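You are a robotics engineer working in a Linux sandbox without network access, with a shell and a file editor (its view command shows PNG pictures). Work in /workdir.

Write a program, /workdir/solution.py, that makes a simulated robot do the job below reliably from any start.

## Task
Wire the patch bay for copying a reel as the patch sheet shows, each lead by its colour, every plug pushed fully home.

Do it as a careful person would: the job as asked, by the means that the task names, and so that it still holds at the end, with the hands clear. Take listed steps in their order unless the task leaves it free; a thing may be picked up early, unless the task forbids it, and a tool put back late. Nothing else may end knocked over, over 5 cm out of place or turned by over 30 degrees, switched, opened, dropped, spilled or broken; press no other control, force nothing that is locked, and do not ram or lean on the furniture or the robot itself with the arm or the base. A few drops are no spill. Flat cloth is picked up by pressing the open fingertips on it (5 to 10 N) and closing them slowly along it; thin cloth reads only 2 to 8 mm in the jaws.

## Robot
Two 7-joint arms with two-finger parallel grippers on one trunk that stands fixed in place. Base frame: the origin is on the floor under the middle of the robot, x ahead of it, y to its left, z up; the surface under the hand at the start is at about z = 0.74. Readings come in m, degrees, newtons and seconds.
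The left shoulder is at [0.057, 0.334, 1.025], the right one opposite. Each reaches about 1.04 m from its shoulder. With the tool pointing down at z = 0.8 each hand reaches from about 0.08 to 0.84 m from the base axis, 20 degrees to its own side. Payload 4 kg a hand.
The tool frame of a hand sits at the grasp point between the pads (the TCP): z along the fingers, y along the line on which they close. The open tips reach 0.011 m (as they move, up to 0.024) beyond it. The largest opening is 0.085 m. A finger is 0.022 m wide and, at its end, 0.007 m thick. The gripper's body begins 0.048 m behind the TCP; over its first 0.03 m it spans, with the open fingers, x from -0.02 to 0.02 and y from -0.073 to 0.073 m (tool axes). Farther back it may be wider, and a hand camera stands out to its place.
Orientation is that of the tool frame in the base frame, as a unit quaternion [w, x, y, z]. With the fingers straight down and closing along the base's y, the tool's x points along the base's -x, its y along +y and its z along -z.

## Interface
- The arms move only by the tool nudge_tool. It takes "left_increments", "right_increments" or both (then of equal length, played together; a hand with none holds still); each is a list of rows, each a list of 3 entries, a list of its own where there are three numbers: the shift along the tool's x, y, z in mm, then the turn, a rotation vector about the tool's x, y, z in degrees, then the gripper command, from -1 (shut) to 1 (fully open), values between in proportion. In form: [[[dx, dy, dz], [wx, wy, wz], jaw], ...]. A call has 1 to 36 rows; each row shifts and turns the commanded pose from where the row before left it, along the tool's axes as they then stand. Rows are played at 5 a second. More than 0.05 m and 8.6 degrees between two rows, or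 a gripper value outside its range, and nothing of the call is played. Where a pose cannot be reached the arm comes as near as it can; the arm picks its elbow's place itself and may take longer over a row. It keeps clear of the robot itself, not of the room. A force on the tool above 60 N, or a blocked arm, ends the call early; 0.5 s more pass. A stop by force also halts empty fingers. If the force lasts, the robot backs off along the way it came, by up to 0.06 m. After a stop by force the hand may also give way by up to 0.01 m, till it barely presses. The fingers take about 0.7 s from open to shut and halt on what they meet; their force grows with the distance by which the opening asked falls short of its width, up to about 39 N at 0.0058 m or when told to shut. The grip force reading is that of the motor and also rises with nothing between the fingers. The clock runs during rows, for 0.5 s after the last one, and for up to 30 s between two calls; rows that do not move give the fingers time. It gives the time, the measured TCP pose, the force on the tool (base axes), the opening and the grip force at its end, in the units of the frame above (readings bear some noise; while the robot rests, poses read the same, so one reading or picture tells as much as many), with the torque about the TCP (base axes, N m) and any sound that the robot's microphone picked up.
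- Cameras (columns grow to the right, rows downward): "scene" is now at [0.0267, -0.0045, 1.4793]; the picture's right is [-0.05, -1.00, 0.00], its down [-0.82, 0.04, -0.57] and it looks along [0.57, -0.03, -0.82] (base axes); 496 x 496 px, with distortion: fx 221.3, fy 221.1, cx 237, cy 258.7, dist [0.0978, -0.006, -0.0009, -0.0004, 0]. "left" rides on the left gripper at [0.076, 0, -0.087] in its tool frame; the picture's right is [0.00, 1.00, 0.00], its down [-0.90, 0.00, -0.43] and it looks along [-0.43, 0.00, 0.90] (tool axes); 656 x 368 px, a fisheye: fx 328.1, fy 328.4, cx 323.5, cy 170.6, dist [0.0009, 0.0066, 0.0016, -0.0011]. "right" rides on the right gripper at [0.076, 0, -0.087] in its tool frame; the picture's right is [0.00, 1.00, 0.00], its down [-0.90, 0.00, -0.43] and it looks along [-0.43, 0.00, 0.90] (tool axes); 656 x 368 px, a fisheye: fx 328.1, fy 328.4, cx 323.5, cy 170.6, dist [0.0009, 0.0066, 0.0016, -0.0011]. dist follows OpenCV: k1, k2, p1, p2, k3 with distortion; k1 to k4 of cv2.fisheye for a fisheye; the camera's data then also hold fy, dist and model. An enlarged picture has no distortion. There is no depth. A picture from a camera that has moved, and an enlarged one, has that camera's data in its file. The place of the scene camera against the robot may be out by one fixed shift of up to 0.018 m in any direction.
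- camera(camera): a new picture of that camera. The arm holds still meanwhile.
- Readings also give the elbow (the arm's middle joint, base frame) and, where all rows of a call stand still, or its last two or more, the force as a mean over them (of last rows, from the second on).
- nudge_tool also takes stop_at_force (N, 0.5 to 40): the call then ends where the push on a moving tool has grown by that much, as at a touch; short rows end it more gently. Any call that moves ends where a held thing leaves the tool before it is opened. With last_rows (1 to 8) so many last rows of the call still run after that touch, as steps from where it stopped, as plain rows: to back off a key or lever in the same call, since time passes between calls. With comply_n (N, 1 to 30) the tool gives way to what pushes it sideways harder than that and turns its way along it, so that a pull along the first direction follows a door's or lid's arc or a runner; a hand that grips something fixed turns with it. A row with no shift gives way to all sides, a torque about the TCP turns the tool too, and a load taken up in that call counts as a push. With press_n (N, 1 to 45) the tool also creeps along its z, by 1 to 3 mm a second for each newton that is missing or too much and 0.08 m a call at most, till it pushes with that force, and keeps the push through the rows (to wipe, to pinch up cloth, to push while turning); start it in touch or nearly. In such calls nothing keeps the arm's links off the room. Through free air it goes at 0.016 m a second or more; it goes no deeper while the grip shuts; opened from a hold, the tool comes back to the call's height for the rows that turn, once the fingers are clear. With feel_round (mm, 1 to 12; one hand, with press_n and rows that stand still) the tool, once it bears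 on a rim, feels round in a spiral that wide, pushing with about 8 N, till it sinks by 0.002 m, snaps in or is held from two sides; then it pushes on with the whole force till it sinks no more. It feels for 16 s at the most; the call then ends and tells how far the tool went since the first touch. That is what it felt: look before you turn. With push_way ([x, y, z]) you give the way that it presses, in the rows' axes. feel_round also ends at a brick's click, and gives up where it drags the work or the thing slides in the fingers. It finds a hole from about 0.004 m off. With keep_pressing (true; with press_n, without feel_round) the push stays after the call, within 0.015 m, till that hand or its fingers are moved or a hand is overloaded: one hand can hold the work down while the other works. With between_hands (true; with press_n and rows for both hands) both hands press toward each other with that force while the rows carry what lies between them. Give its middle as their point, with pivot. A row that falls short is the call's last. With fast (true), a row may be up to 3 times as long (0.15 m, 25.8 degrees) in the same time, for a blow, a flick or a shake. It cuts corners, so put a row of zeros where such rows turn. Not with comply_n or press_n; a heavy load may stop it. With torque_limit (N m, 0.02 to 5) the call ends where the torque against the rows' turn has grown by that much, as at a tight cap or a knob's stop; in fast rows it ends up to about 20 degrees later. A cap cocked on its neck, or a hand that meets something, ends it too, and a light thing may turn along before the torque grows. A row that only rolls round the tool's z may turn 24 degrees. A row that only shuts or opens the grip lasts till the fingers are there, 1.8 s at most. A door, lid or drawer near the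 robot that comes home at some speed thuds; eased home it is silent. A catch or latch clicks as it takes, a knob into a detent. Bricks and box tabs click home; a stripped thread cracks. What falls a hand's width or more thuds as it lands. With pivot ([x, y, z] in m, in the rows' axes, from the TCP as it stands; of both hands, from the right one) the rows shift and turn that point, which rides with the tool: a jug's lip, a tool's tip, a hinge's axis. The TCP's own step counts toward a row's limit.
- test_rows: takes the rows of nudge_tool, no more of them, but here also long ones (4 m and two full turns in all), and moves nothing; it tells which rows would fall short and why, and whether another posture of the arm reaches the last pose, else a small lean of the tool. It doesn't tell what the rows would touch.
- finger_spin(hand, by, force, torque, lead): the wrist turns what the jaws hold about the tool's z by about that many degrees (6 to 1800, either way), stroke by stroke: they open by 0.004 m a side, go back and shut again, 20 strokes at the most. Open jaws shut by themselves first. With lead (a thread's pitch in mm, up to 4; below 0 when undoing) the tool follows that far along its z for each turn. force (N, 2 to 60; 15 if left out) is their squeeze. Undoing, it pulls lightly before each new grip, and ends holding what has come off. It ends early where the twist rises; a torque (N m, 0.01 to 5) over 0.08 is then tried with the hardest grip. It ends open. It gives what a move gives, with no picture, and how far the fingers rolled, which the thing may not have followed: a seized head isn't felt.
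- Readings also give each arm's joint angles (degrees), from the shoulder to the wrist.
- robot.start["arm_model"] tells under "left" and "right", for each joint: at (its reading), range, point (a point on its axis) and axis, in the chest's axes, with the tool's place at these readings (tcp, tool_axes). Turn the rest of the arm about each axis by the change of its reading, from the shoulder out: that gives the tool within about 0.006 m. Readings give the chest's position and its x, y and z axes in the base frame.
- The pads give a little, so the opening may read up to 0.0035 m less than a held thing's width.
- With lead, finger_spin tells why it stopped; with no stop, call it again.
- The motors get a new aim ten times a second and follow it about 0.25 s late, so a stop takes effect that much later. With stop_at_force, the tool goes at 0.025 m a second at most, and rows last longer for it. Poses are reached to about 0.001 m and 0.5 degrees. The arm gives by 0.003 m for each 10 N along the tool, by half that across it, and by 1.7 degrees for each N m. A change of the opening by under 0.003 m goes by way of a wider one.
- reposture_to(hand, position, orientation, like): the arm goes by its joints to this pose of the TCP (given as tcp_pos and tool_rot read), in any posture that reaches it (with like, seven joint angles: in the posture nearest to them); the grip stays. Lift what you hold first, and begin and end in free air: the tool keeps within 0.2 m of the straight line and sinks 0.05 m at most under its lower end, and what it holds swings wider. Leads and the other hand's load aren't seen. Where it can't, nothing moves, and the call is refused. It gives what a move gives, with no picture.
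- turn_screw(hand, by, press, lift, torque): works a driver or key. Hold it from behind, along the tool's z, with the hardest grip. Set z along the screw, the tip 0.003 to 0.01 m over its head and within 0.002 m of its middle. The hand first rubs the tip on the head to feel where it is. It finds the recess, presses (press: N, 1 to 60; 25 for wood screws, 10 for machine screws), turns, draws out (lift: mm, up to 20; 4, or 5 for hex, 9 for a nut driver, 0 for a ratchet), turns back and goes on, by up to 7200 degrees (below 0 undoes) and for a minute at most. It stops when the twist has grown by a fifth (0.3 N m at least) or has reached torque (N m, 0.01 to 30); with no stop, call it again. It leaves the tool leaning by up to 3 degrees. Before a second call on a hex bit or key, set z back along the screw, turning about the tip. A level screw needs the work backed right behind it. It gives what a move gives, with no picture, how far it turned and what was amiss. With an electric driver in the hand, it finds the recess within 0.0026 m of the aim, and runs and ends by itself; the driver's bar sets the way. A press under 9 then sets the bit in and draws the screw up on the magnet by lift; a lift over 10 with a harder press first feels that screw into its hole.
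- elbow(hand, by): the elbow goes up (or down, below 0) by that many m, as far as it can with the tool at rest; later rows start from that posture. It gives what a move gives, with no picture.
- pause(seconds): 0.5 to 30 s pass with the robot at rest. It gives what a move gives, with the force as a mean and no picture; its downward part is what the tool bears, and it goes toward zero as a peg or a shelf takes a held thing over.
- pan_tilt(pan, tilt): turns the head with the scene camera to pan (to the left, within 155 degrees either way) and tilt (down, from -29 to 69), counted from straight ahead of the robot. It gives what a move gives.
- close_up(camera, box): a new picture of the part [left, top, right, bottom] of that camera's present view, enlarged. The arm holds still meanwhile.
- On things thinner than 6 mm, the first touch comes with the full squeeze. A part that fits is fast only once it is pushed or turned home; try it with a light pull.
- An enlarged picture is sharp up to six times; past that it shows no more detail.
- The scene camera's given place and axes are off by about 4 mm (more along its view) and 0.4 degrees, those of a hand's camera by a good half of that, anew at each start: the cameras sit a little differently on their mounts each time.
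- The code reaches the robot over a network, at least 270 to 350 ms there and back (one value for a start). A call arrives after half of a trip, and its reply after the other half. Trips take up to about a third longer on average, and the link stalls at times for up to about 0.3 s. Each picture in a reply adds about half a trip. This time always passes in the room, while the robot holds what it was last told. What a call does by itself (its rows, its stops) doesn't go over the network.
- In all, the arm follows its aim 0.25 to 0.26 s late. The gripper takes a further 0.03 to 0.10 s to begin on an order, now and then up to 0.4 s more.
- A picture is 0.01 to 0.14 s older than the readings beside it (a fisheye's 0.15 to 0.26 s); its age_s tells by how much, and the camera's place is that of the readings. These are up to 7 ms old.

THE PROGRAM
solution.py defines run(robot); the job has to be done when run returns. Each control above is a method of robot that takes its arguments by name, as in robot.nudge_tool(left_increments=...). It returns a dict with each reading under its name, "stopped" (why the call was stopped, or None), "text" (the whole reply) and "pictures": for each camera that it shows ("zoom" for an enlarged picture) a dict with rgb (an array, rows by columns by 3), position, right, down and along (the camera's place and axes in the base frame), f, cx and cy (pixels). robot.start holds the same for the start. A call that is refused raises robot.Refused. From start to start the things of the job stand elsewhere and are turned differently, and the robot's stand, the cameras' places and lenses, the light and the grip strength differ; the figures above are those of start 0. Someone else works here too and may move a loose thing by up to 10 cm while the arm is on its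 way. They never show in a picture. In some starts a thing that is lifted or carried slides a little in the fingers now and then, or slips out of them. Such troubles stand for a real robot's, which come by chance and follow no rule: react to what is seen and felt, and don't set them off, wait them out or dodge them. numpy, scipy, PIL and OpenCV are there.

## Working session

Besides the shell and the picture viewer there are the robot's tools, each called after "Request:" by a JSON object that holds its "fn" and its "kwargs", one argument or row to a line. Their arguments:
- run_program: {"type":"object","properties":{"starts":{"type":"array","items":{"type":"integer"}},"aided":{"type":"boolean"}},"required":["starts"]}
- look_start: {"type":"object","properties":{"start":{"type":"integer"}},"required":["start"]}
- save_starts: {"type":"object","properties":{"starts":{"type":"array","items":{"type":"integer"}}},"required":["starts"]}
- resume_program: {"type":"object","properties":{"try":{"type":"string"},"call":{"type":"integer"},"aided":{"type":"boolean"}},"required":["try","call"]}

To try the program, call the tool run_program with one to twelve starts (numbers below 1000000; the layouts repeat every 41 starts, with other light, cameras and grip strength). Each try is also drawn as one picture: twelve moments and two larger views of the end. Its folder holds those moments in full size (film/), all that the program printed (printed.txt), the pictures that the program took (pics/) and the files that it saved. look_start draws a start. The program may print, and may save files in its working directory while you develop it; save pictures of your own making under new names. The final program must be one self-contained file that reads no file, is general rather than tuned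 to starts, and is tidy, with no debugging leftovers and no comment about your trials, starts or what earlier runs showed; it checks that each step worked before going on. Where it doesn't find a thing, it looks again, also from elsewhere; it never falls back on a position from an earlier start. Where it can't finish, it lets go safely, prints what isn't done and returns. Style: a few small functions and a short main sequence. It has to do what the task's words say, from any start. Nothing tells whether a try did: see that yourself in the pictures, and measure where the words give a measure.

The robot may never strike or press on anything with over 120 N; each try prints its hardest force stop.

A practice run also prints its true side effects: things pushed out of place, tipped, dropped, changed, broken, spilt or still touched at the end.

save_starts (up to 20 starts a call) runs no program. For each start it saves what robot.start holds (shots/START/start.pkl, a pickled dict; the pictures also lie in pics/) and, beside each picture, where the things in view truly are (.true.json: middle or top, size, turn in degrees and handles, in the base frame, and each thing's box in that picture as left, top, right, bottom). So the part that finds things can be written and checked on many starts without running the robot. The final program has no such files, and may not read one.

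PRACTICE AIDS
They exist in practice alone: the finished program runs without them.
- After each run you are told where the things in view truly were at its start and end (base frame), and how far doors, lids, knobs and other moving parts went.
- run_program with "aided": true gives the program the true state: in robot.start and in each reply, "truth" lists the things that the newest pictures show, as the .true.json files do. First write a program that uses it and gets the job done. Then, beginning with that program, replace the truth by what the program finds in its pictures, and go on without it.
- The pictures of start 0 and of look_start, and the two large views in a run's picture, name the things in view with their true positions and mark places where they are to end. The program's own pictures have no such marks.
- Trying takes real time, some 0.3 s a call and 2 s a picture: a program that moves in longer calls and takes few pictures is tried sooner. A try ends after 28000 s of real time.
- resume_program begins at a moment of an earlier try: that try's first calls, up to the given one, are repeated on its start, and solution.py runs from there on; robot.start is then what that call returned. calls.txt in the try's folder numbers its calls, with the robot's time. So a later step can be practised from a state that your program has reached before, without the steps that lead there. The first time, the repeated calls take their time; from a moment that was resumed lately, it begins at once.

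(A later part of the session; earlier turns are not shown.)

Request:
{"fn": "run_program", "kwargs": {
  "starts": [1,4,8,10,12,14,19,25,27,33,36,38],
  "aided": true
}}

```text
start 1: the program ran to its end; ended at 1385 s after 712 calls; force stops 0; side effects: none; picture: runs/021_start1/film.png
truly, at the start (base frame, m): patch lead middle [0.551, 0.414, 0.743]; jack plug middle [0.585, 0.287, 0.747], turned -170.0 degrees; jack plug middle [0.625, 0.305, 0.747], turned 138.0 degrees; patch lead middle [0.491, -0.157, 0.743]; jack plug middle [0.453, -0.031, 0.747], turned 66.0 degrees; jack plug middle [0.497, -0.026, 0.747], turned 168.0 degrees; patch lead middle [0.469, 0.414, 0.743]; jack plug middle [0.439, 0.286, 0.747], turned 150.0 degrees; jack plug middle [0.483, 0.284, 0.747], turned 152.0 degrees; patch lead middle [0.705, -0.305, 0.743]; jack plug middle [0.643, -0.191, 0.747], turned -169.0 degrees; jack plug middle [0.684, -0.175, 0.747], turned 151.0 degrees; patch lead middle [0.737, 0.419, 0.743]; jack plug middle [0.709, 0.291, 0.747], turned 79.0 degrees; jack plug middle [0.753, 0.289, 0.747], turned 161.0 degrees
truly, at the end (base frame, m): patch lead middle [0.587, 0.013, 0.806]; jack plug middle [0.625, -0.011, 0.798], turned 163.0 degrees; jack plug middle [0.51, -0.138, 0.748], turned 161.0 degrees; patch lead middle [0.641, 0.101, 0.827]; jack plug middle [0.625, 0.082, 0.798], turned -3.0 degrees; jack plug middle [0.685, 0.082, 0.798], turned -62.0 degrees; patch lead middle [0.677, 0.003, 0.84]; jack plug middle [0.625, -0.059, 0.798], turned -176.0 degrees; jack plug middle [0.685, 0.035, 0.798], turned -118.0 degrees; patch lead middle [0.642, 0.064, 0.847]; jack plug middle [0.625, 0.177, 0.798], turned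 2.0 degrees; jack plug middle [0.685, -0.012, 0.798], turned -60.0 degrees; patch lead middle [0.737, 0.419, 0.743]; jack plug middle [0.709, 0.291, 0.747], turned 79.0 degrees; jack plug middle [0.753, 0.289, 0.747], turned 161.0 degrees

start 4: the program ran to its end; ended at 1363 s after 701 calls; force stops 0; side effects: none; picture: runs/021_start4/film.png
truly, at the start (base frame, m): patch lead middle [0.551, 0.197, 0.743]; jack plug middle [0.561, 0.066, 0.747], turned 76.0 degrees; jack plug middle [0.604, 0.077, 0.747], turned 135.0 degrees; patch lead middle [0.565, -0.306, 0.743]; jack plug middle [0.478, -0.212, 0.747], turned 175.0 degrees; jack plug middle [0.512, -0.184, 0.747], turned -170.0 degrees; patch lead middle [0.54, 0.061, 0.743]; jack plug middle [0.518, -0.047, 0.747], turned 45.0 degrees; jack plug middle [0.557, -0.068, 0.747], turned 140.0 degrees; patch lead middle [0.622, -0.544, 0.743]; jack plug middle [0.611, -0.413, 0.747], turned 162.0 degrees; jack plug middle [0.654, -0.416, 0.747], turned 84.0 degrees; patch lead middle [0.721, 0.231, 0.743]; jack plug middle [0.658, 0.116, 0.747], turned 63.0 degrees; jack plug middle [0.7, 0.102, 0.747], turned 145.0 degrees; patch sheet middle [0.832, -0.414, 0.873], turned -99.0 degrees
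truly, at the end (base frame, m): patch lead middle [0.641, -0.104, 0.833]; jack plug middle [0.625, -0.212, 0.798], turned 170.0 degrees; jack plug middle [0.685, -0.023, 0.799], turned -135.0 degrees; patch lead middle [0.63, -0.081, 0.825]; jack plug middle [0.625, -0.117, 0.798], turned 1.0 degrees; jack plug middle [0.685, -0.117, 0.799], turned -134.0 degrees; patch lead middle [0.579, -0.178, 0.813]; jack plug middle [0.625, -0.258, 0.798], turned 171.0 degrees; jack plug middle [0.572, -0.193, 0.747], turned -1.0 degrees; patch lead middle [0.581, -0.018, 0.782]; jack plug middle [0.625, -0.023, 0.798], turned -10.0 degrees; jack plug middle [0.461, -0.114, 0.748], turned -50.0 degrees; patch lead middle [0.721, 0.231, 0.743]; jack plug middle [0.658, 0.116, 0.747], turned 63.0 degrees; jack plug middle [0.7, 0.102, 0.747], turned 145.0 degrees

start 8: the program ran to its end; ended at 1395 s after 745 calls; force stops 0; side effects: none; picture: runs/021_start8/film.png
truly, at the start (base frame, m): patch lead middle [0.503, 0.284, 0.743]; jack plug middle [0.464, 0.158, 0.747], turned 157.0 degrees; jack plug middle [0.507, 0.153, 0.747], turned 99.0 degrees; patch lead middle [0.477, -0.336, 0.743]; jack plug middle [0.39, -0.237, 0.747], turned 101.0 degrees; jack plug middle [0.428, -0.214, 0.747], turned -177.0 degrees; patch lead middle [0.364, 0.11, 0.743]; jack plug middle [0.37, -0.021, 0.747], turned 157.0 degrees; jack plug middle [0.413, -0.012, 0.747], turned 174.0 degrees; patch lead middle [0.451, -0.461, 0.743]; jack plug middle [0.43, -0.332, 0.748], turned 156.0 degrees; jack plug middle [0.472, -0.331, 0.747], turned 18.0 degrees; patch lead middle [0.593, 0.3, 0.743]; jack plug middle [0.555, 0.174, 0.747], turned 75.0 degrees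; jack plug middle [0.598, 0.169, 0.747], turned 156.0 degrees; return box leaflet middle [0.781, 0.15, 0.873], turned 90.0 degrees
truly, at the end (base frame, m): patch lead middle [0.503, -0.08, 0.823]; jack plug middle [0.525, -0.162, 0.798], turned 171.0 degrees; jack plug middle [0.432, -0.16, 0.748], turned -20.0 degrees; patch lead middle [0.525, -0.067, 0.826]; jack plug middle [0.525, -0.067, 0.798], turned 1.0 degrees; jack plug middle [0.585, -0.068, 0.798], turned 75.0 degrees; patch lead middle [0.621, -0.176, 0.838]; jack plug middle [0.585, -0.115, 0.798], turned -155.0 degrees; jack plug middle [0.525, -0.209, 0.798], turned 179.0 degrees; patch lead middle [0.609, -0.056, 0.854]; jack plug middle [0.585, -0.162, 0.798], turned 142.0 degrees; jack plug middle [0.525, 0.027, 0.798], turned -28.0 degrees; patch lead middle [0.593, 0.3, 0.743]; jack plug middle [0.555, 0.174, 0.747], turned 75.0 degrees; jack plug middle [0.598, 0.169, 0.747], turned 156.0 degrees

start 10: the program ran to its end; ended at 1362 s after 759 calls; force stops 0; side effects: none; picture: runs/021_start10/film.png
truly, at the start (base frame, m): patch lead middle [0.514, 0.455, 0.743]; jack plug middle [0.474, 0.329, 0.747], turned 157.0 degrees; jack plug middle [0.518, 0.323, 0.747], turned 91.0 degrees; patch lead middle [0.416, -0.199, 0.743]; jack plug middle [0.398, -0.07, 0.747], turned 57.0 degrees; jack plug middle [0.442, -0.071, 0.747], turned 159.0 degrees; patch lead middle [0.432, 0.36, 0.743]; jack plug middle [0.397, 0.234, 0.747], turned 149.0 degrees; jack plug middle [0.44, 0.23, 0.747], turned 153.0 degrees; patch lead middle [0.531, -0.32, 0.743]; jack plug middle [0.487, -0.196, 0.747], turned 177.0 degrees; jack plug middle [0.53, -0.188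, 0.747], turned 98.0 degrees; patch lead middle [0.646, 0.447, 0.743]; jack plug middle [0.599, 0.326, 0.747], turned 102.0 degrees; jack plug middle [0.641, 0.316, 0.747], turned 156.0 degrees; patch sheet middle [0.721, -0.23, 0.873], turned -96.0 degrees
truly, at the end (base frame, m): patch lead middle [0.466, -0.052, 0.784]; jack plug middle [0.525, -0.011, 0.798], turned 158.0 degrees; jack plug middle [0.403, -0.225, 0.748], turned -19.0 degrees; patch lead middle [0.583, 0.033, 0.831]; jack plug middle [0.525, 0.082, 0.798], turned 0.0 degrees; jack plug middle [0.585, 0.083, 0.799], turned -63.0 degrees; patch lead middle [0.56, 0.021, 0.823]; jack plug middle [0.525, -0.059, 0.798], turned 179.0 degrees; jack plug middle [0.585, 0.036, 0.798], turned -137.0 degrees; patch lead middle [0.546, 0.068, 0.827]; jack plug middle [0.525, 0.177, 0.798], turned -9.0 degrees; jack plug middle [0.585, -0.012, 0.798], turned -45.0 degrees; patch lead middle [0.458, 0.077, 0.785]; jack plug middle [0.525, 0.129, 0.798], turned -177.0 degrees; jack plug middle [0.371, -0.07, 0.747], turned -9.0 degrees

start 12: the program ran to its end; ended at 1303 s after 717 calls; force stops 0; side effects: none; picture: runs/021_start12/film.png
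truly, at the start (base frame, m): patch lead middle [0.624, 0.443, 0.745]; jack plug middle [0.629, 0.305, 0.747], turned -175.0 degrees; jack plug middle [0.668, 0.329, 0.748], turned -149.0 degrees; patch lead middle [0.492, -0.26, 0.743]; jack plug middle [0.518, -0.132, 0.747], turned -5.0 degrees; jack plug middle [0.559, -0.148, 0.747], turned 117.0 degrees; patch lead middle [0.587, 0.241, 0.743]; jack plug middle [0.547, 0.117, 0.747], turned 141.0 degrees; jack plug middle [0.591, 0.11, 0.747], turned 156.0 degrees; patch lead middle [0.628, -0.371, 0.743]; jack plug middle [0.632, -0.24, 0.747], turned 155.0 degrees; jack plug middle [0.675, -0.248, 0.747], turned 76.0 degrees; patch lead middle [0.697, 0.378, 0.743]; jack plug middle [0.728, 0.252, 0.747], turned 152.0 degrees; jack plug middle [0.768, 0.268, 0.747], turned 84.0 degrees
truly, at the end (base frame, m): patch lead middle [0.685, 0.014, 0.827]; jack plug middle [0.735, 0.127, 0.798], turned 7.0 degrees; jack plug middle [0.675, -0.061, 0.798], turned 177.0 degrees; patch lead middle [0.689, 0.036, 0.826]; jack plug middle [0.675, 0.032, 0.8], turned -9.0 degrees; jack plug middle [0.735, 0.032, 0.798], turned -43.0 degrees; patch lead middle [0.621, -0.111, 0.769]; jack plug middle [0.609, 0.018, 0.748], turned 151.0 degrees; jack plug middle [0.541, -0.069, 0.747], turned -166.0 degrees; patch lead middle [0.698, 0.015, 0.84]; jack plug middle [0.675, 0.127, 0.798], turned -3.0 degrees; jack plug middle [0.735, -0.062, 0.798], turned -63.0 degrees; patch lead middle [0.697, 0.378, 0.743]; jack plug middle [0.728, 0.252, 0.748], turned 167.0 degrees; jack plug middle [0.768, 0.268, 0.747], turned 84.0 degrees

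start 14: the program ran to its end; ended at 1314 s after 835 calls; force stops 0; side effects: none; picture: runs/021_start14/film.png
truly, at the start (base frame, m): patch lead middle [0.683, 0.486, 0.745]; jack plug middle [0.632, 0.368, 0.747], turned 159.0 degrees; jack plug middle [0.653, 0.359, 0.748], turned -176.0 degrees; patch lead middle [0.47, -0.211, 0.742]; jack plug middle [0.503, -0.084, 0.747], turned -24.0 degrees; jack plug middle [0.543, -0.103, 0.747], turned -24.0 degrees; patch lead middle [0.491, 0.262, 0.743]; jack plug middle [0.531, 0.137, 0.747], turned -164.0 degrees; jack plug middle [0.57, 0.158, 0.747], turned -163.0 degrees; patch lead middle [0.666, -0.268, 0.743]; jack plug middle [0.622, -0.144, 0.747], turned 177.0 degrees; jack plug middle [0.666, -0.136, 0.747], turned 97.0 degrees; patch lead middle [0.664, 0.415, 0.75]; jack plug middle [0.724, 0.314, 0.75], turned -130.0 degrees; jack plug middle [0.755, 0.317, 0.747], turned -133.0 degrees
truly, at the end (base frame, m): patch lead middle [0.683, 0.486, 0.745]; jack plug middle [0.632, 0.368, 0.747], turned 159.0 degrees; jack plug middle [0.653, 0.359, 0.748], turned -176.0 degrees; patch lead middle [0.689, 0.084, 0.825]; jack plug middle [0.675, 0.082, 0.8], turned 4.0 degrees; jack plug middle [0.735, 0.082, 0.798], turned -46.0 degrees; patch lead middle [0.644, -0.041, 0.781]; jack plug middle [0.675, -0.058, 0.798], turned -178.0 degrees; jack plug middle [0.61, 0.103, 0.748], turned -173.0 degrees; patch lead middle [0.666, -0.268, 0.743]; jack plug middle [0.622, -0.144, 0.747], turned 177.0 degrees; jack plug middle [0.666, -0.136, 0.747], turned 97.0 degrees; patch lead middle [0.664, 0.415, 0.75]; jack plug middle [0.724, 0.314, 0.75], turned -130.0 degrees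; jack plug middle [0.755, 0.317, 0.747], turned -133.0 degrees

start 19: the program ran to its end; ended at 1334 s after 662 calls; force stops 0; side effects: none; picture: runs/021_start19/film.png
truly, at the start (base frame, m): patch lead middle [0.622, 0.276, 0.746]; jack plug middle [0.615, 0.143, 0.748], turned -165.0 degrees; jack plug middle [0.661, 0.152, 0.748], turned -159.0 degrees; patch lead middle [0.617, -0.328, 0.743]; jack plug middle [0.535, -0.23, 0.747], turned 173.0 degrees; jack plug middle [0.571, -0.204, 0.747], turned -165.0 degrees; patch lead middle [0.609, 0.163, 0.743]; jack plug middle [0.564, 0.041, 0.747], turned 152.0 degrees; jack plug middle [0.606, 0.032, 0.747], turned 145.0 degrees; patch lead middle [0.653, -0.53, 0.743]; jack plug middle [0.671, -0.4, 0.747], turned 151.0 degrees; jack plug middle [0.713, -0.413, 0.747], turned 124.0 degrees; patch lead middle [0.682, 0.23, 0.743]; jack plug middle [0.719, 0.104, 0.747], turned -179.0 degrees; jack plug middle [0.759, 0.124, 0.747], turned 178.0 degrees
truly, at the end (base frame, m): patch lead middle [0.593, 0.254, 0.743]; jack plug middle [0.61, 0.115, 0.747], turned -165.0 degrees; jack plug middle [0.664, 0.151, 0.748], turned 19.0 degrees; patch lead middle [0.592, -0.028, 0.806]; jack plug middle [0.675, -0.117, 0.798], turned -6.0 degrees; jack plug middle [0.585, 0.102, 0.752], turned -74.0 degrees; patch lead middle [0.625, -0.155, 0.838]; jack plug middle [0.675, -0.258, 0.798], turned -134.0 degrees; jack plug middle [0.617, -0.182, 0.749], turned -13.0 degrees; patch lead middle [0.653, -0.53, 0.743]; jack plug middle [0.671, -0.4, 0.747], turned 151.0 degrees; jack plug middle [0.713, -0.413, 0.747], turned 124.0 degrees; patch lead middle [0.682, 0.23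, 0.743]; jack plug middle [0.719, 0.104, 0.747], turned 173.0 degrees; jack plug middle [0.759, 0.124, 0.747], turned 178.0 degrees

start 25: the program ran to its end; ended at 1328 s after 684 calls; force stops 0; side effects: none; picture: runs/021_start25/film.png
truly, at the start (base frame, m): patch lead middle [0.661, 0.303, 0.743]; jack plug middle [0.622, 0.182, 0.747], turned 162.0 degrees; jack plug middle [0.671, 0.167, 0.747], turned 161.0 degrees; patch lead middle [0.558, -0.314, 0.743]; jack plug middle [0.571, -0.184, 0.747], turned 21.0 degrees; jack plug middle [0.614, -0.196, 0.747], turned 132.0 degrees; patch lead middle [0.57, 0.27, 0.743]; jack plug middle [0.539, 0.138, 0.747], turned 128.0 degrees; jack plug middle [0.583, 0.146, 0.747], turned 146.0 degrees; patch lead middle [0.593, -0.426, 0.744]; jack plug middle [0.57, -0.297, 0.748], turned -131.0 degrees; jack plug middle [0.614, -0.297, 0.747], turned 142.0 degrees; patch lead middle [0.759, 0.307, 0.743]; jack plug middle [0.741, 0.178, 0.747], turned 83.0 degrees; jack plug middle [0.785, 0.179, 0.747], turned 165.0 degrees
truly, at the end (base frame, m): patch lead middle [0.699, -0.053, 0.826]; jack plug middle [0.675, -0.162, 0.798], turned 175.0 degrees; jack plug middle [0.735, 0.026, 0.798], turned -136.0 degrees; patch lead middle [0.716, -0.115, 0.823]; jack plug middle [0.675, -0.067, 0.798], turned -2.0 degrees; jack plug middle [0.735, -0.067, 0.798], turned -71.0 degrees; patch lead middle [0.711, -0.129, 0.825]; jack plug middle [0.675, -0.208, 0.798], turned 180.0 degrees; jack plug middle [0.735, -0.114, 0.798], turned -135.0 degrees; patch lead middle [0.657, -0.062, 0.828]; jack plug middle [0.675, 0.027, 0.798], turned -5.0 degrees; jack plug middle [0.735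, -0.161, 0.798], turned -1.0 degrees; patch lead middle [0.613, 0.011, 0.784]; jack plug middle [0.675, -0.021, 0.798], turned -175.0 degrees; jack plug middle [0.544, 0.16, 0.748], turned -161.0 degrees

start 27: the program ran to its end; ended at 1314 s after 689 calls; force stops 0; side effects: none; picture: runs/021_start27/film.png
truly, at the start (base frame, m): patch lead middle [0.675, 0.254, 0.743]; jack plug middle [0.619, 0.136, 0.747], turned 149.0 degrees; jack plug middle [0.661, 0.124, 0.747], turned 93.0 degrees; patch lead middle [0.554, -0.25, 0.743]; jack plug middle [0.514, -0.125, 0.747], turned 67.0 degrees; jack plug middle [0.558, -0.119, 0.747], turned 169.0 degrees; patch lead middle [0.547, 0.125, 0.743]; jack plug middle [0.515, -0.002, 0.747], turned 141.0 degrees; jack plug middle [0.558, -0.005, 0.747], turned 158.0 degrees; patch lead middle [0.714, -0.492, 0.743]; jack plug middle [0.692, -0.362, 0.747], turned 166.0 degrees; jack plug middle [0.736, -0.362, 0.747], turned 87.0 degrees; patch lead middle [0.761, 0.267, 0.743]; jack plug middle [0.756, 0.136, 0.747], turned 90.0 degrees; jack plug middle [0.8, 0.142, 0.747], turned 171.0 degrees
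truly, at the end (base frame, m): patch lead middle [0.698, -0.054, 0.823]; jack plug middle [0.675, -0.161, 0.798], turned -179.0 degrees; jack plug middle [0.735, 0.027, 0.798], turned -139.0 degrees; patch lead middle [0.758, -0.09, 0.834]; jack plug middle [0.675, -0.067, 0.798], turned -4.0 degrees; jack plug middle [0.735, -0.068, 0.798], turned -93.0 degrees; patch lead middle [0.579, -0.155, 0.79]; jack plug middle [0.675, -0.208, 0.798], turned 180.0 degrees; jack plug middle [0.548, -0.244, 0.748], turned 62.0 degrees; patch lead middle [0.69, -0.079, 0.83]; jack plug middle [0.675, 0.026, 0.798], turned -1.0 degrees; jack plug middle [0.735, -0.162, 0.798], turned -56.0 degrees; patch lead middle [0.707, -0.092, 0.842]; jack plug middle [0.675, -0.021, 0.798], turned -179.0 degrees; jack plug middle [0.735, -0.208, 0.798], turned -115.0 degrees

start 33: the program ran to its end; ended at 1350 s after 677 calls; force stops 0; side effects: none; picture: runs/021_start33/film.png
truly, at the start (base frame, m): patch lead middle [0.673, 0.391, 0.743]; jack plug middle [0.625, 0.269, 0.748], turned -138.0 degrees; jack plug middle [0.668, 0.26, 0.747], turned 115.0 degrees; patch lead middle [0.505, -0.273, 0.743]; jack plug middle [0.501, -0.142, 0.747], turned 51.0 degrees; jack plug middle [0.545, -0.148, 0.747], turned 153.0 degrees; patch lead middle [0.62, 0.244, 0.743]; jack plug middle [0.559, 0.128, 0.747], turned 129.0 degrees; jack plug middle [0.6, 0.114, 0.747], turned 142.0 degrees; patch lead middle [0.767, -0.379, 0.743]; jack plug middle [0.728, -0.254, 0.747], turned 174.0 degrees; jack plug middle [0.771, -0.248, 0.747], turned 95.0 degrees; patch lead middle [0.798, 0.409, 0.743]; jack plug middle [0.749, 0.291, 0.747], turned 70.0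 degrees; jack plug middle [0.79, 0.277, 0.747], turned 151.0 degrees
truly, at the end (base frame, m): patch lead middle [0.674, -0.073, 0.817]; jack plug middle [0.508, -0.067, 0.751], turned 79.0 degrees; jack plug middle [0.675, -0.061, 0.798], turned 163.0 degrees; patch lead middle [0.686, 0.042, 0.825]; jack plug middle [0.675, 0.033, 0.799], turned -7.0 degrees; jack plug middle [0.735, 0.032, 0.798], turned -27.0 degrees; patch lead middle [0.609, -0.117, 0.787]; jack plug middle [0.675, -0.108, 0.798], turned 173.0 degrees; jack plug middle [0.539, -0.273, 0.748], turned 0.0 degrees; patch lead middle [0.767, -0.379, 0.743]; jack plug middle [0.728, -0.254, 0.747], turned 174.0 degrees; jack plug middle [0.771, -0.248, 0.747], turned 95.0 degrees; patch lead middle [0.798, 0.409, 0.743]; jack plug middle [0.749, 0.291, 0.747], turned 70.0 degrees; jack plug middle [0.79, 0.277, 0.747], turned 151.0 degrees

start 36: the program ran to its end; ended at 1349 s after 757 calls; force stops 0; side effects: none; picture: runs/021_start36/film.png
truly, at the start (base frame, m): patch lead middle [0.689, 0.284, 0.743]; jack plug middle [0.63, 0.167, 0.748], turned 41.0 degrees; jack plug middle [0.672, 0.154, 0.747], turned 110.0 degrees; patch lead middle [0.541, -0.482, 0.743]; jack plug middle [0.568, -0.354, 0.747], turned 37.0 degrees; jack plug middle [0.609, -0.371, 0.747], turned 139.0 degrees; patch lead middle [0.609, 0.163, 0.743]; jack plug middle [0.572, 0.046, 0.747], turned 101.0 degrees; jack plug middle [0.613, 0.03, 0.747], turned 145.0 degrees; patch lead middle [0.786, -0.532, 0.743]; jack plug middle [0.71, -0.429, 0.747], turned -157.0 degrees; jack plug middle [0.746, -0.405, 0.747], turned 108.0 degrees; patch lead middle [0.803, 0.211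, 0.743]; jack plug middle [0.752, 0.098, 0.747], turned 32.0 degrees; jack plug middle [0.791, 0.079, 0.747], turned 144.0 degrees
truly, at the end (base frame, m): patch lead middle [0.696, -0.098, 0.842]; jack plug middle [0.675, -0.212, 0.798], turned 173.0 degrees; jack plug middle [0.735, -0.024, 0.798], turned -121.0 degrees; patch lead middle [0.577, -0.106, 0.784]; jack plug middle [0.675, -0.117, 0.798], turned -6.0 degrees; jack plug middle [0.5, -0.12, 0.748], turned 40.0 degrees; patch lead middle [0.694, -0.166, 0.842]; jack plug middle [0.735, -0.165, 0.798], turned 159.0 degrees; jack plug middle [0.675, -0.259, 0.798], turned -154.0 degrees; patch lead middle [0.573, -0.042, 0.757]; jack plug middle [0.532, 0.053, 0.748], turned -75.0 degrees; jack plug middle [0.62, -0.223, 0.747], turned 12.0 degrees; patch lead middle [0.803, 0.211, 0.743]; jack plug middle [0.752, 0.098, 0.747], turned 32.0 degrees; jack plug middle [0.791, 0.079, 0.747], turned 144.0 degrees

start 38: the program ran to its end; ended at 1376 s after 758 calls; force stops 0; side effects: dub plug green out on the floor; dub plug green in on the floor; picture: runs/021_start38/film.png
truly, at the start (base frame, m): patch lead middle [0.648, 0.332, 0.743]; jack plug middle [0.598, 0.21, 0.747], turned 152.0 degrees; jack plug middle [0.641, 0.201, 0.747], turned 94.0 degrees; patch lead middle [0.574, -0.441, 0.743]; jack plug middle [0.551, -0.312, 0.747], turned 60.0 degrees; jack plug middle [0.595, -0.312, 0.747], turned 161.0 degrees; patch lead middle [0.512, 0.181, 0.743]; jack plug middle [0.532, 0.051, 0.747], turned 163.0 degrees; jack plug middle [0.574, 0.065, 0.747], turned -180.0 degrees; patch lead middle [0.657, -0.485, 0.743]; jack plug middle [0.671, -0.354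, 0.747], turned 151.0 degrees; jack plug middle [0.714, -0.366, 0.747], turned 72.0 degrees; patch lead middle [0.74, 0.323, 0.743]; jack plug middle [0.694, 0.2, 0.747], turned 71.0 degrees; jack plug middle [0.737, 0.192, 0.747], turned 152.0 degrees; patch sheet middle [0.875, -0.29, 0.873], turned -92.0 degrees
truly, at the end (base frame, m): patch lead middle [0.678, -0.051, 0.827]; jack plug middle [0.675, -0.161, 0.798], turned 169.0 degrees; jack plug middle [0.735, 0.026, 0.799], turned -99.0 degrees; patch lead middle [0.732, -0.107, 0.826]; jack plug middle [0.675, -0.067, 0.798], turned -1.0 degrees; jack plug middle [0.735, -0.067, 0.798], turned -45.0 degrees; patch lead middle [0.715, -0.13, 0.825]; jack plug middle [0.675, -0.209, 0.798], turned -178.0 degrees; jack plug middle [0.735, -0.114, 0.798], turned -135.0 degrees; patch lead middle [0.449, -0.01, 0.009]; jack plug middle [0.591, 0.008, 0.008], turned 13.0 degrees; jack plug middle [0.376, 0.082, 0.008], turned -40.0 degrees; patch lead middle [0.635, 0.032, 0.781]; jack plug middle [0.675, -0.02, 0.798], turned 162.0 degrees; jack plug middle [0.575, 0.187, 0.748], turned -157.0 degrees
```

```bash
cd /workdir && ./br.sh 021_start1,021_start4,021_start8,021_start10 | cut -c1-1500
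```

```text
021_start1
@41 t82 yellow | @54 take l h-94 s0.98 t30 | to 11 h-180 | p2 home 31.9 snap | @101 take r h115 s0.98 t80 | regrip | excess -3 0.0149 | to 3 h180 | p2 home 29.0 snap
@142 t275 blue | @155 take r h97 s0.97 t30 | to 8 h180 | p2 home 33.3 snap | @202 take l h-129 s0.92 t80 | regrip | excess -5 0.0146 | to 2 h-180 | p2 home 28.5 snap
@243 t460 red | @256 take l h-66 s0.98 t30 | to 10 h-190 | p2 home 34.3  | p0 home 37.8  | sweep | p2 home 35.8  | sweep | p2 home 31.0  | sweep | p2 home 37.5  | sweep | p2 home 28.6  | sweep | p2 home 34.9 snap | lay_anew | @444  {'heard': 'pop'} None | to 10 h170 | p2 home 33.1 snap | @483 take l h-115 s0.95 t90 a0.012 | regrip | excess 22 0.0149 | @501 t960 !! the plug does not lie well between the pads | @519 take l h-121 s0.98 t80 | regrip | excess -16 0.0148 | @539 t1020 !! the plug does not lie well between the pads | lay_anew | @548  {'heard': 'pop'} None | to 10 h170 | p2 home 32.4 snap | @588 take l h-120 s0.98 t80 | @596  {} stopped in row 7 (left hand): force | @596 t1156 SHORT left ([ 0.4957 -0.1708 0.8115] h-95 d80) for ([ 0.4936 -0.256 0.7771] h-87 d80) [ 32 60 -33 60 | @598 t1159 !! the left hand did not get where it was sent
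@603 t1168 green | @616 take r h110 s0.98 t80 | regrip | excess 6 0.015 | to 6 h180 | p2 home 37.3 snap | @671 take l h-122 s0.99 t80 | regrip | excess 3 0.0148 | to 4 h-180 | p2 home 35.5 snap | @712 t1383 FILLED 7
021_start4 | @17 t30 SHORT left ([ 0.6181 -0.1372 0.9065] h-107 d81) for ([ 0.6221 -0.1681 0.8962] h-135 d100) [ 36 75 -3
@41 t74 blue | @54 take r h129 s0.98 t80 | regrip | excess -2 0.015 | to 8 h180 | p2 home 28.0 snap | @114 take r h-131 d10 s0.97 t70 | regrip | excess -6 0.0147 | to 2 h180 | p3 home 26.2 snap
@159 t312 yellow | @172 take l h-118 s0.99 t80 | regrip | excess -2 0.0147 | to 11 h-190 | p2 home 29.0 snap | @228 take r h113 s0.92 t80 | regrip | excess 14 0.0156 | @247 t472 !! the plug does not lie well between the pads | @265 take r h125 s0.98 t80 | regrip | @284 t530 !! the right hand has no clean grip on the plug | @302 take r h120 s0.98 t80 | regrip | @319 t587 !! the right hand has no clean grip on the plug | lay_anew | @328  {'heard': 'pop'} None | to 11 h180 | p2 home 32.3 snap | lay_anew | @371  {'heard': 'pop'} None | to 11 h180 | p2 home 34.2 snap
@397 t808 red | @410 take l h-76 s0.97 t30 | to 10 h-190 | p2 home 31.4 snap | @457 take r h106 s0.99 t80 | regrip | excess -10 0.0147 | @477 t946 !! the plug does not lie well between the pads | @495 take r h104 s0.99 t80 | regrip | excess -12 0.0147 | @515 t1002 !! the plug does not lie well between the pads | @533 take r h103 s0.98 t80 | regrip | excess -6 0.0145 | to 0 h180 | p2 home 26.4 snap
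@577 t1109 green | @590 take r h86 s0.99 t30 | to 6 h180 | p8 home 48.6  | p0 home 32.5 snap | lay_anew | @675  {'heard': 'pop'} None | to 6 h180 | p2 home 32.3 snap | @701 t1361 FILLED 6
021_start8
@41 t69 yellow | @54 take l h-78 s0.99 t30 | to 11 h-180 | p2 home 35.5 snap | @101 take r h172 d34 s0.98 t50 | regrip | excess 6 0.015 | to 3 h180 | p2 home 37.8 snap
@144 t258 blue | @157 take r h121 s0.96 t30 | to 8 h180 | p2 home 33.1 snap | @202 take l h-124 s0.98 t80 | regrip | excess -5 0.015 | to 2 h-180 | p20 @324 t571 !! the pin does not find its socket | @338 take l h-50 s0.96 t80 a0.012 | regrip | excess 26 0.0154 | @358 t628 !! the plug does not lie well between the pads | @370 take l h-49 s0.96 t80 a0.036 | @377 t663 FORCE left [0.9, 1.0, 4.2] [0.4003, -0.2937, 0.7733] | @380 t668 !! the left hand has no clean grip on the plug | lay_anew | @389  {'heard': 'pop'} None | to 8 h180 | p2 home 34.5  | p0 home 37.5  | sweep | p2 home 34.3 snap | @461 take r h78 s0.98 t30 | excess -1 0.0148 | to 2 h180 | p2 home 29.8 snap
@494 t898 green | @507 take r h128 s0.98 t80 a0.036 | @518 t939 !! the green plug had to be moved first | @536 take r h175 s0.92 t80 | regrip | excess -3 0.0145 | to 6 h180 | p3 home 29.0 snap | @597 take l h180 d33 s0.97 t50 | regrip | excess -1 0.0149 | to 4 h-170 | p3 home 35.3 snap
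@647 t1174 red | @660 take l h-98 s0.99 t30 | to 10 h-190 | p2 home 32.4 snap | lay_anew | @708  {'heard': 'pop'} None | to 10 h170 | p4 home 33.5 snap | @745 t1393 FILLED 7
021_start10
@41 t69 yellow | @54 take l h-96 s0.99 t30 | to 11 h-180 | p2 home 34.1 snap | @97 take r h112 s0.99 t80 | regrip | excess -1 0.0149 | to 3 h180 | p2 home 30.9  | p0 home 35.4  | sweep | p2 home 32.0 snap
@172 t304 blue | @185 take r h88 s0.98 t30 | to 8 h180 | p2 home 32.9 snap | @231 take l h-126 s0.99 t80 | regrip | excess 3 0.0148 | to 2 h-180 | p2 home 35.9 snap
@274 t488 red | @287 take l h-98 s0.99 t30 | to 10 h-190 | p8 home 50.9  | p0 home 33.3 snap | @370 take r h124 d13 s0.99 t67 | regrip | @387 t671 !! the right hand has no clean grip on the plug | @405 take r h107 s0.98 t80 | regrip | excess -12 0.0148 | @425 t731 !! the plug does not lie well between the pads | @443 take r h108 s0.98 t80 | regrip | @462 t789 !! the right hand has no clean grip on the plug | lay_anew | @471  {'heard': 'pop'} None | to 10 h170 | p10 home 53.6  | p0 home 32.4 snap | @552 take l h-119 s0.99 t80 | regrip | excess 26 0.0138 | @569 t1000 !! the plug does not lie well between the pads
@574 t1010 green | @587 take r h100 s0.99 t30 | to 6 h180 | p2 home 32.2 snap | @631 take l h-133 s0.98 t80 | regrip | excess 4 0.015 | to 4 h-180 | p2 home 35.3 snap
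@670 t1187 white | @683 take l h-103 s0.98 t80 | regrip | excess 3 0.015 | to 7 h-180 | p2 home 34.8 snap | @737 take l h134 s0.96 t80 | regrip | @754 t1351 !! the left hand has no clean grip on the plug | @759 t1360 FILLED 8
```

```bash
cd /workdir && ./br.sh 021_start12,021_start14,021_start19,021_start25 | cut -c1-1700
```

```text
021_start12
@41 t69 blue | @54 take r h69 s0.95 t30 | to 8 h180 | p2 home 31.1 snap | @102 take l h-113 s0.98 t90 | regrip | excess -1 0.0151 | to 2 h-180 | p2 home 31.5 snap
@144 t258 yellow | @157 take l h-99 s0.98 t30 | to 11 h-180 | p2 home 33.8 snap | lay_anew | @209  {'heard': 'pop'} None | to 11 h180 | @307  {} stopped in row 22 (right hand): force | p20 @307 t580 SHORT right ([0.5432 0.0553 0.7909] h87 d45) for ([0.5447 0.0743 0.7758] h87 d45) [ -8 66 -49 94 2 1 | @309 t583 !! the right hand did not get where it was sent | @327 take l h-108 s0.98 t30 | to 11 h-180 | p7 home 27.4  | @384 t704 !! the left hand has no clean grip on the plug | @411 take r h-167 d12 s0.99 t78 | regrip | excess 11 0.0146 | @431 t795 !! the plug does not lie well between the pads | search | @488 t890 !! no yellow plug can be found that a hand can grip
@493 t898 red | @506 take l h-85 s0.99 t30 | to 10 h-180 | p2 home 33.4 snap | @554 take r h143 d25 s0.97 t55 | regrip | excess -7 0.0149 | to 0 h180 | p2 home 27.2  | p0 home 36.3 snap
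@608 t1108 green | @621 take r h79 s0.98 t30 | to 6 h180 | p2 home 32.4 snap | @669 take l h-131 d6 s0.95 t74 | regrip | excess -6 0.0146 | to 4 h-180 | p3 home 29.3 snap | @717 t1301 FILLED 6
021_start14 | @30 t62 SHORT right ([0.6652 0.0562 0.9024] h113 d85) for ([0.6714 0.0812 0.8958] h135 d100) [ 30 75 -48 3 4
@41 t77 blue | @54 take r h65 s0.80 t30 | @61 t100 FORCE right [-1.4, -0.2, 8.5] [0.4997, -0.1058, 0.7754] | @64 t104 !! the right hand has no clean grip on the plug | @82 take r h62 s0.79 t30 | @89 t134 FORCE right [0.2, 0.3, 5.3] [0.5035, -0.1072, 0.7756] | @92 t138 !! the right hand has no clean grip on the plug | @110 take r h60 s0.81 t30 | to 8 h180 | p9 home 31.1 snap | @188 take l h-115 s0.98 t90 | regrip | excess 0 0.0148 | to 2 h-180 | p2 home 32.4 snap
@228 t369 yellow | @241 take l h-63 s0.99 t30 | to 11 h-180 | p2 home 34.1 snap | lay_anew | @292  {} stopped in row 3 (right hand): force | @292 t497 SHORT right ([ 0.6661 -0.0572 0.8204] h-180 d120) for ([ 0.6692 -0.0577 0.8129] h180 d120) [ 6 56 -4 | @294 t500 !! the right hand did not get where it was sent | lay_anew | @313  {} stopped in row 2 (right hand): force | @313 t547 SHORT right ([ 0.6662 -0.0567 0.8204] h-180 d120) for ([ 0.6692 -0.0577 0.8129] h180 d120) [ 6 56 -4 | @315 t550 !! the right hand did not get where it was sent | lay_anew | @334  {} stopped in row 3 (right hand): force | @334 t598 SHORT right ([ 0.6659 -0.0565 0.8202] h-180 d120) for ([ 0.6692 -0.0577 0.8129] h180 d120) [ 6 56 -4 | @336 t600 !! the right hand did not get where it was sent
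@341 t607 green | @354 take r h100 s0.69 t30 | @358 t626 !! the green plug has moved | @376 take r h100 s0.76 t30 | @380 t650 !! the green plug has moved | @398 take r h100 s0.77 t30 | @402 t674 !! the green plug has moved | @420 take r h100 s0.78 t30 | @424 t698 !! the green plug has moved | @442 take r h100 s0.72 t30 | @446 t722 !! the green plug has moved
@451 t727 red | @459 t740 !! no red plug can be found that a hand can grip
@464 t746 white | @465 t753 SHORT right ([0.6538 0.1153 1.0366] h90 d66) for ([0.6797 0.1673 0.9376] h90 d65) [ 28 66 -40 2 18 9 | @474 t772 !! no white plug can be found that a hand can grip
@479 t782 yellow | lay_anew | @493  {} stopped in row 3 (right hand): force | @493 t822 SHORT right ([ 0.6653 -0.0576 0.8203] h-179 d120) for ([ 0.6692 -0.0577 0.8129] h180 d120) [ 6 56 -4 | @495 t825 !! the right hand did not get where it was sent | lay_anew | @502  {} stopped in row 2 (right hand): force | @502 t842 SHORT right ([ 0.6672 -0.0584 0.8205] h180 d120) for ([ 0.6692 -0.0577 0.8129] h180 d120) [ 6 56 -45 | @504 t845 !! the right hand did not get where it was sent
@509 t852 green | @522 take r h100 s0.71 t30 | @526 t872 !! the green plug has moved | @548 take r h100 s0.88 t30 | @552 t902 !! the green plug has moved | @570 take r h100 s0.72 t30 | @574 t926 !! the green plug has moved | @592 take r h99 s0.75 t30 | @596 t949 !! the green plug has moved | @614 take r h100 s0.75 t30 | @618 t973 !! the green plug has moved
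@623 t977 red | @631 t991 !! no red plug can be found that a hand can grip
@636 t997 white | @637 t1004 SHORT right ([0.6536 0.1178 1.0391] h90 d66) for ([0.6797 0.1673 0.9376] h90 d65) [ 28 67 -41 1 19 9 | @644 t1013 !! no white plug can be found that a hand can grip
@649 t1021 yellow | lay_anew | @663  {} stopped in row 2 (right hand): force | @663 t1062 SHORT right ([ 0.6659 -0.0589 0.8203] h-180 d120) for ([ 0.6692 -0.0577 0.8129] h180 d120) [ 6 57 -4 | @665 t1064 !! the right hand did not get where it was sent | lay_anew | @684  {} stopped in row 3 (right hand): force | @684 t1113 SHORT right ([ 0.6668 -0.0582 0.8201] h-180 d120) for ([ 0.6692 -0.0577 0.8129] h180 d120) [ 6 56 -4 | @686 t1115 !! the right hand did not get where it was sent | lay_anew | @705  {} stopped in row 3 (right hand): force | @705 t1163 SHORT right ([ 0.667 -0.0589 0.8204] h-180 d120) for ([ 0.6692 -0.0577 0.8129] h180 d120) [ 6 57 -46 | @707 t1166 !! the right hand did not get where it was sent
@712 t1172 green | @725 take r h100 s0.82 t30 | @729 t1192 !! the green plug has moved | @747 take r h100 s0.74 t30 | @751 t1216 !! the green plug has moved | @769 take r h100 s0.75 t30 | @773 t1240 !! the green plug has moved | @791 take r h100 s0.82 t30 | @795 t1264 !! the green plug has moved | @813 take r h100 s0.79 t30 | @817 t1288 !! the green plug has moved
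@822 t1292 red | @830 t1306 !! no red plug can be found that a hand can grip | @835 t1312 FILLED 3
021_start19 | @13 t22 SHORT left ([ 0.6856 -0.0848 1.0099] h-90 d65) for ([ 0.7006 -0.1153 1.0089] h-90 d65) [ 24 68 -41 3 | @17 t29 SHORT left ([ 0.6689 -0.1258 0.9115] h-94 d73) for ([ 0.6734 -0.1713 0.8963] h-135 d100) [ 30 75 -38 | @19 t30 SHORT left ([ 0.6663 -0.1248 0.9113] h-96 d73) for ([ 0.5739 -0.1446 0.9337] h-180 d115) [ 31 76 -37 | @21 t32 SHORT left ([ 0.6656 -0.1248 0.9118] h-96 d73) for ([ 0.6793 -0.1444 0.8719] h-180 d100) [ 30 75 -37
@41 t66 blue | @54 take r h126 s0.97 t80 | regrip | excess -1 0.0145 | to 8 h180 | p2 home 29.3 snap | @115 take r h-114 s0.91 t90 | @123  {} stopped in row 32 (right hand): force | @123 t240 FORCE right [2.4, -3.5, -0.2] [0.5278, 0.0727, 0.8025] | @123 t240 SHORT right ([0.5278 0.0727 0.8025] h86 d90) for ([0.5262 0.1187 0.7757] h87 d90) [ 26 59 -33 64 32  | @125 t243 !! the right hand did not get where it was sent | @143 take r h-18 s0.95 t80 | regrip | excess 15 0.0148 | @163 t307 !! the plug does not lie well between the pads | @181 take r h24 d-34 s0.95 t94 | @189  {} stopped in row 15 (right hand): force | @189 t350 SHORT right ([0.5463 0.1141 0.7811] h87 d94) for ([0.5463 0.1206 0.7765] h87 d94) [ 35 68 -26 45 28  | @191 t352 !! the right hand did not get where it was sent | lay_anew | @200  {'heard': 'pop'} None | to 8 h180 | p2 home 33.1 snap | lay_anew | @241  {'heard': 'pop'} None | to 8 h180 | p2 home 35.2 snap
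@269 t575 yellow | @280 take l h-94 s0.76 t30 | @284 t594 FORCE left [0.0, 1.7, 4.6] [0.6243, 0.0573, 0.7799] | @285 t596 FORCE left [0.2, 1.8, 5.6] [0.6244, 0.0574, 0.7797] | @290 t607 !! the left hand has no clean grip on the plug | @308 take l h-87 s0.98 t30 | to 3 h-190 | p2 home 33.1 snap | lay_anew | @345  {'heard': 'pop'} None | to 3 h170 | @439  {} stopped in row 24 (right hand): force | p20 @439 t910 FORCE right [-0.6, -0.5, 4.6] [0.5252, -0.0598, 0.7818] | @439 t910 SHORT right ([ 0.5252 -0.0598 0.7818] h87 d45) for ([ 0.5253 -0.055 0.7764] h87 d45) [-25 67 -53 103 | @441 t913 !! the right hand did not get where it was sent | @459 take r h98 s0.98 t30 | to 11 h180 | p20 @562 t1120 !! the pin does not find its socket | @580 take r h104 s0.98 t30 | to 11 h180 | p2 home 31.7 snap | lay_anew | @625  {'heard': 'pop'} None | to 11 h180 | p4 home 32.1 snap | @662 t1331 FILLED 2
021_start25 | @17 t30 SHORT left ([ 0.6636 -0.0792 0.9091] h-103 d79) for ([ 0.668 -0.1148 0.8964] h-135 d100) [ 29 75 -45
@41 t80 yellow | @54 take l h-98 s0.99 t30 | to 11 h-180 | p2 home 33.1 snap | @97 take r h111 s0.98 t105 a0.012 | regrip | excess -10 0.0147 | @115 t222 !! the plug does not lie well between the pads | @133 take r h107 s0.97 t80 | regrip | excess 5 0.0149 | to 3 h180 | p2 home 36.3 snap
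@173 t323 blue | @186 take r h79 s0.98 t30 | to 8 h180 | p2 home 33.5 snap | @236 take r h-115 s0.98 t90 | regrip | @253 t489 !! the right hand has no clean grip on the plug | @271 take r h63 s0.98 t30 | excess -1 0.0149 | to 2 h180 | p2 home 32.1 snap
@303 t576 green | @316 take r h58 s0.98 t30 | to 6 h180 | p2 home 32.3 snap | @360 take r h-112 s0.98 t90 | regrip | excess -5 0.0146 | to 4 h190 | p1 @389 t786 !! the plug has slid in the jaws | @390  {'heard': 'thud'} None | @395 t802 SHORT right ([0.6034 0.198 1.0417] h90 d65) for ([0.6131 0.2068 0.9386] h90 d65) [ 36 66 -40 2 20 96 | @417 take l h-132 s0.99 t80 | @428 t861 !! the green plug had to be moved first | @446 take r h-144 s0.97 t80 | regrip | excess 1 0.0147 | to 4 h190 | p2 home 33.3 snap
@489 t977 red | @502 take l h-88 s0.99 t30 | to 10 h-190 | p2 home 33.6 snap | @549 take r h117 s0.98 t80 | regrip | excess 12 0.0147 | @567 t1116 !! the plug does not lie well between the pads | @585 take r h114 s0.99 t80 | regrip | excess 6 0.0149 | to 0 h180 | p2 home 36.9 snap
@626 t1222 white | @639 take l h-88 s0.99 t30 | to 7 h-180 | p2 home 35.9  | p0 home 33.2 snap | @684 t1326 FILLED 9
```

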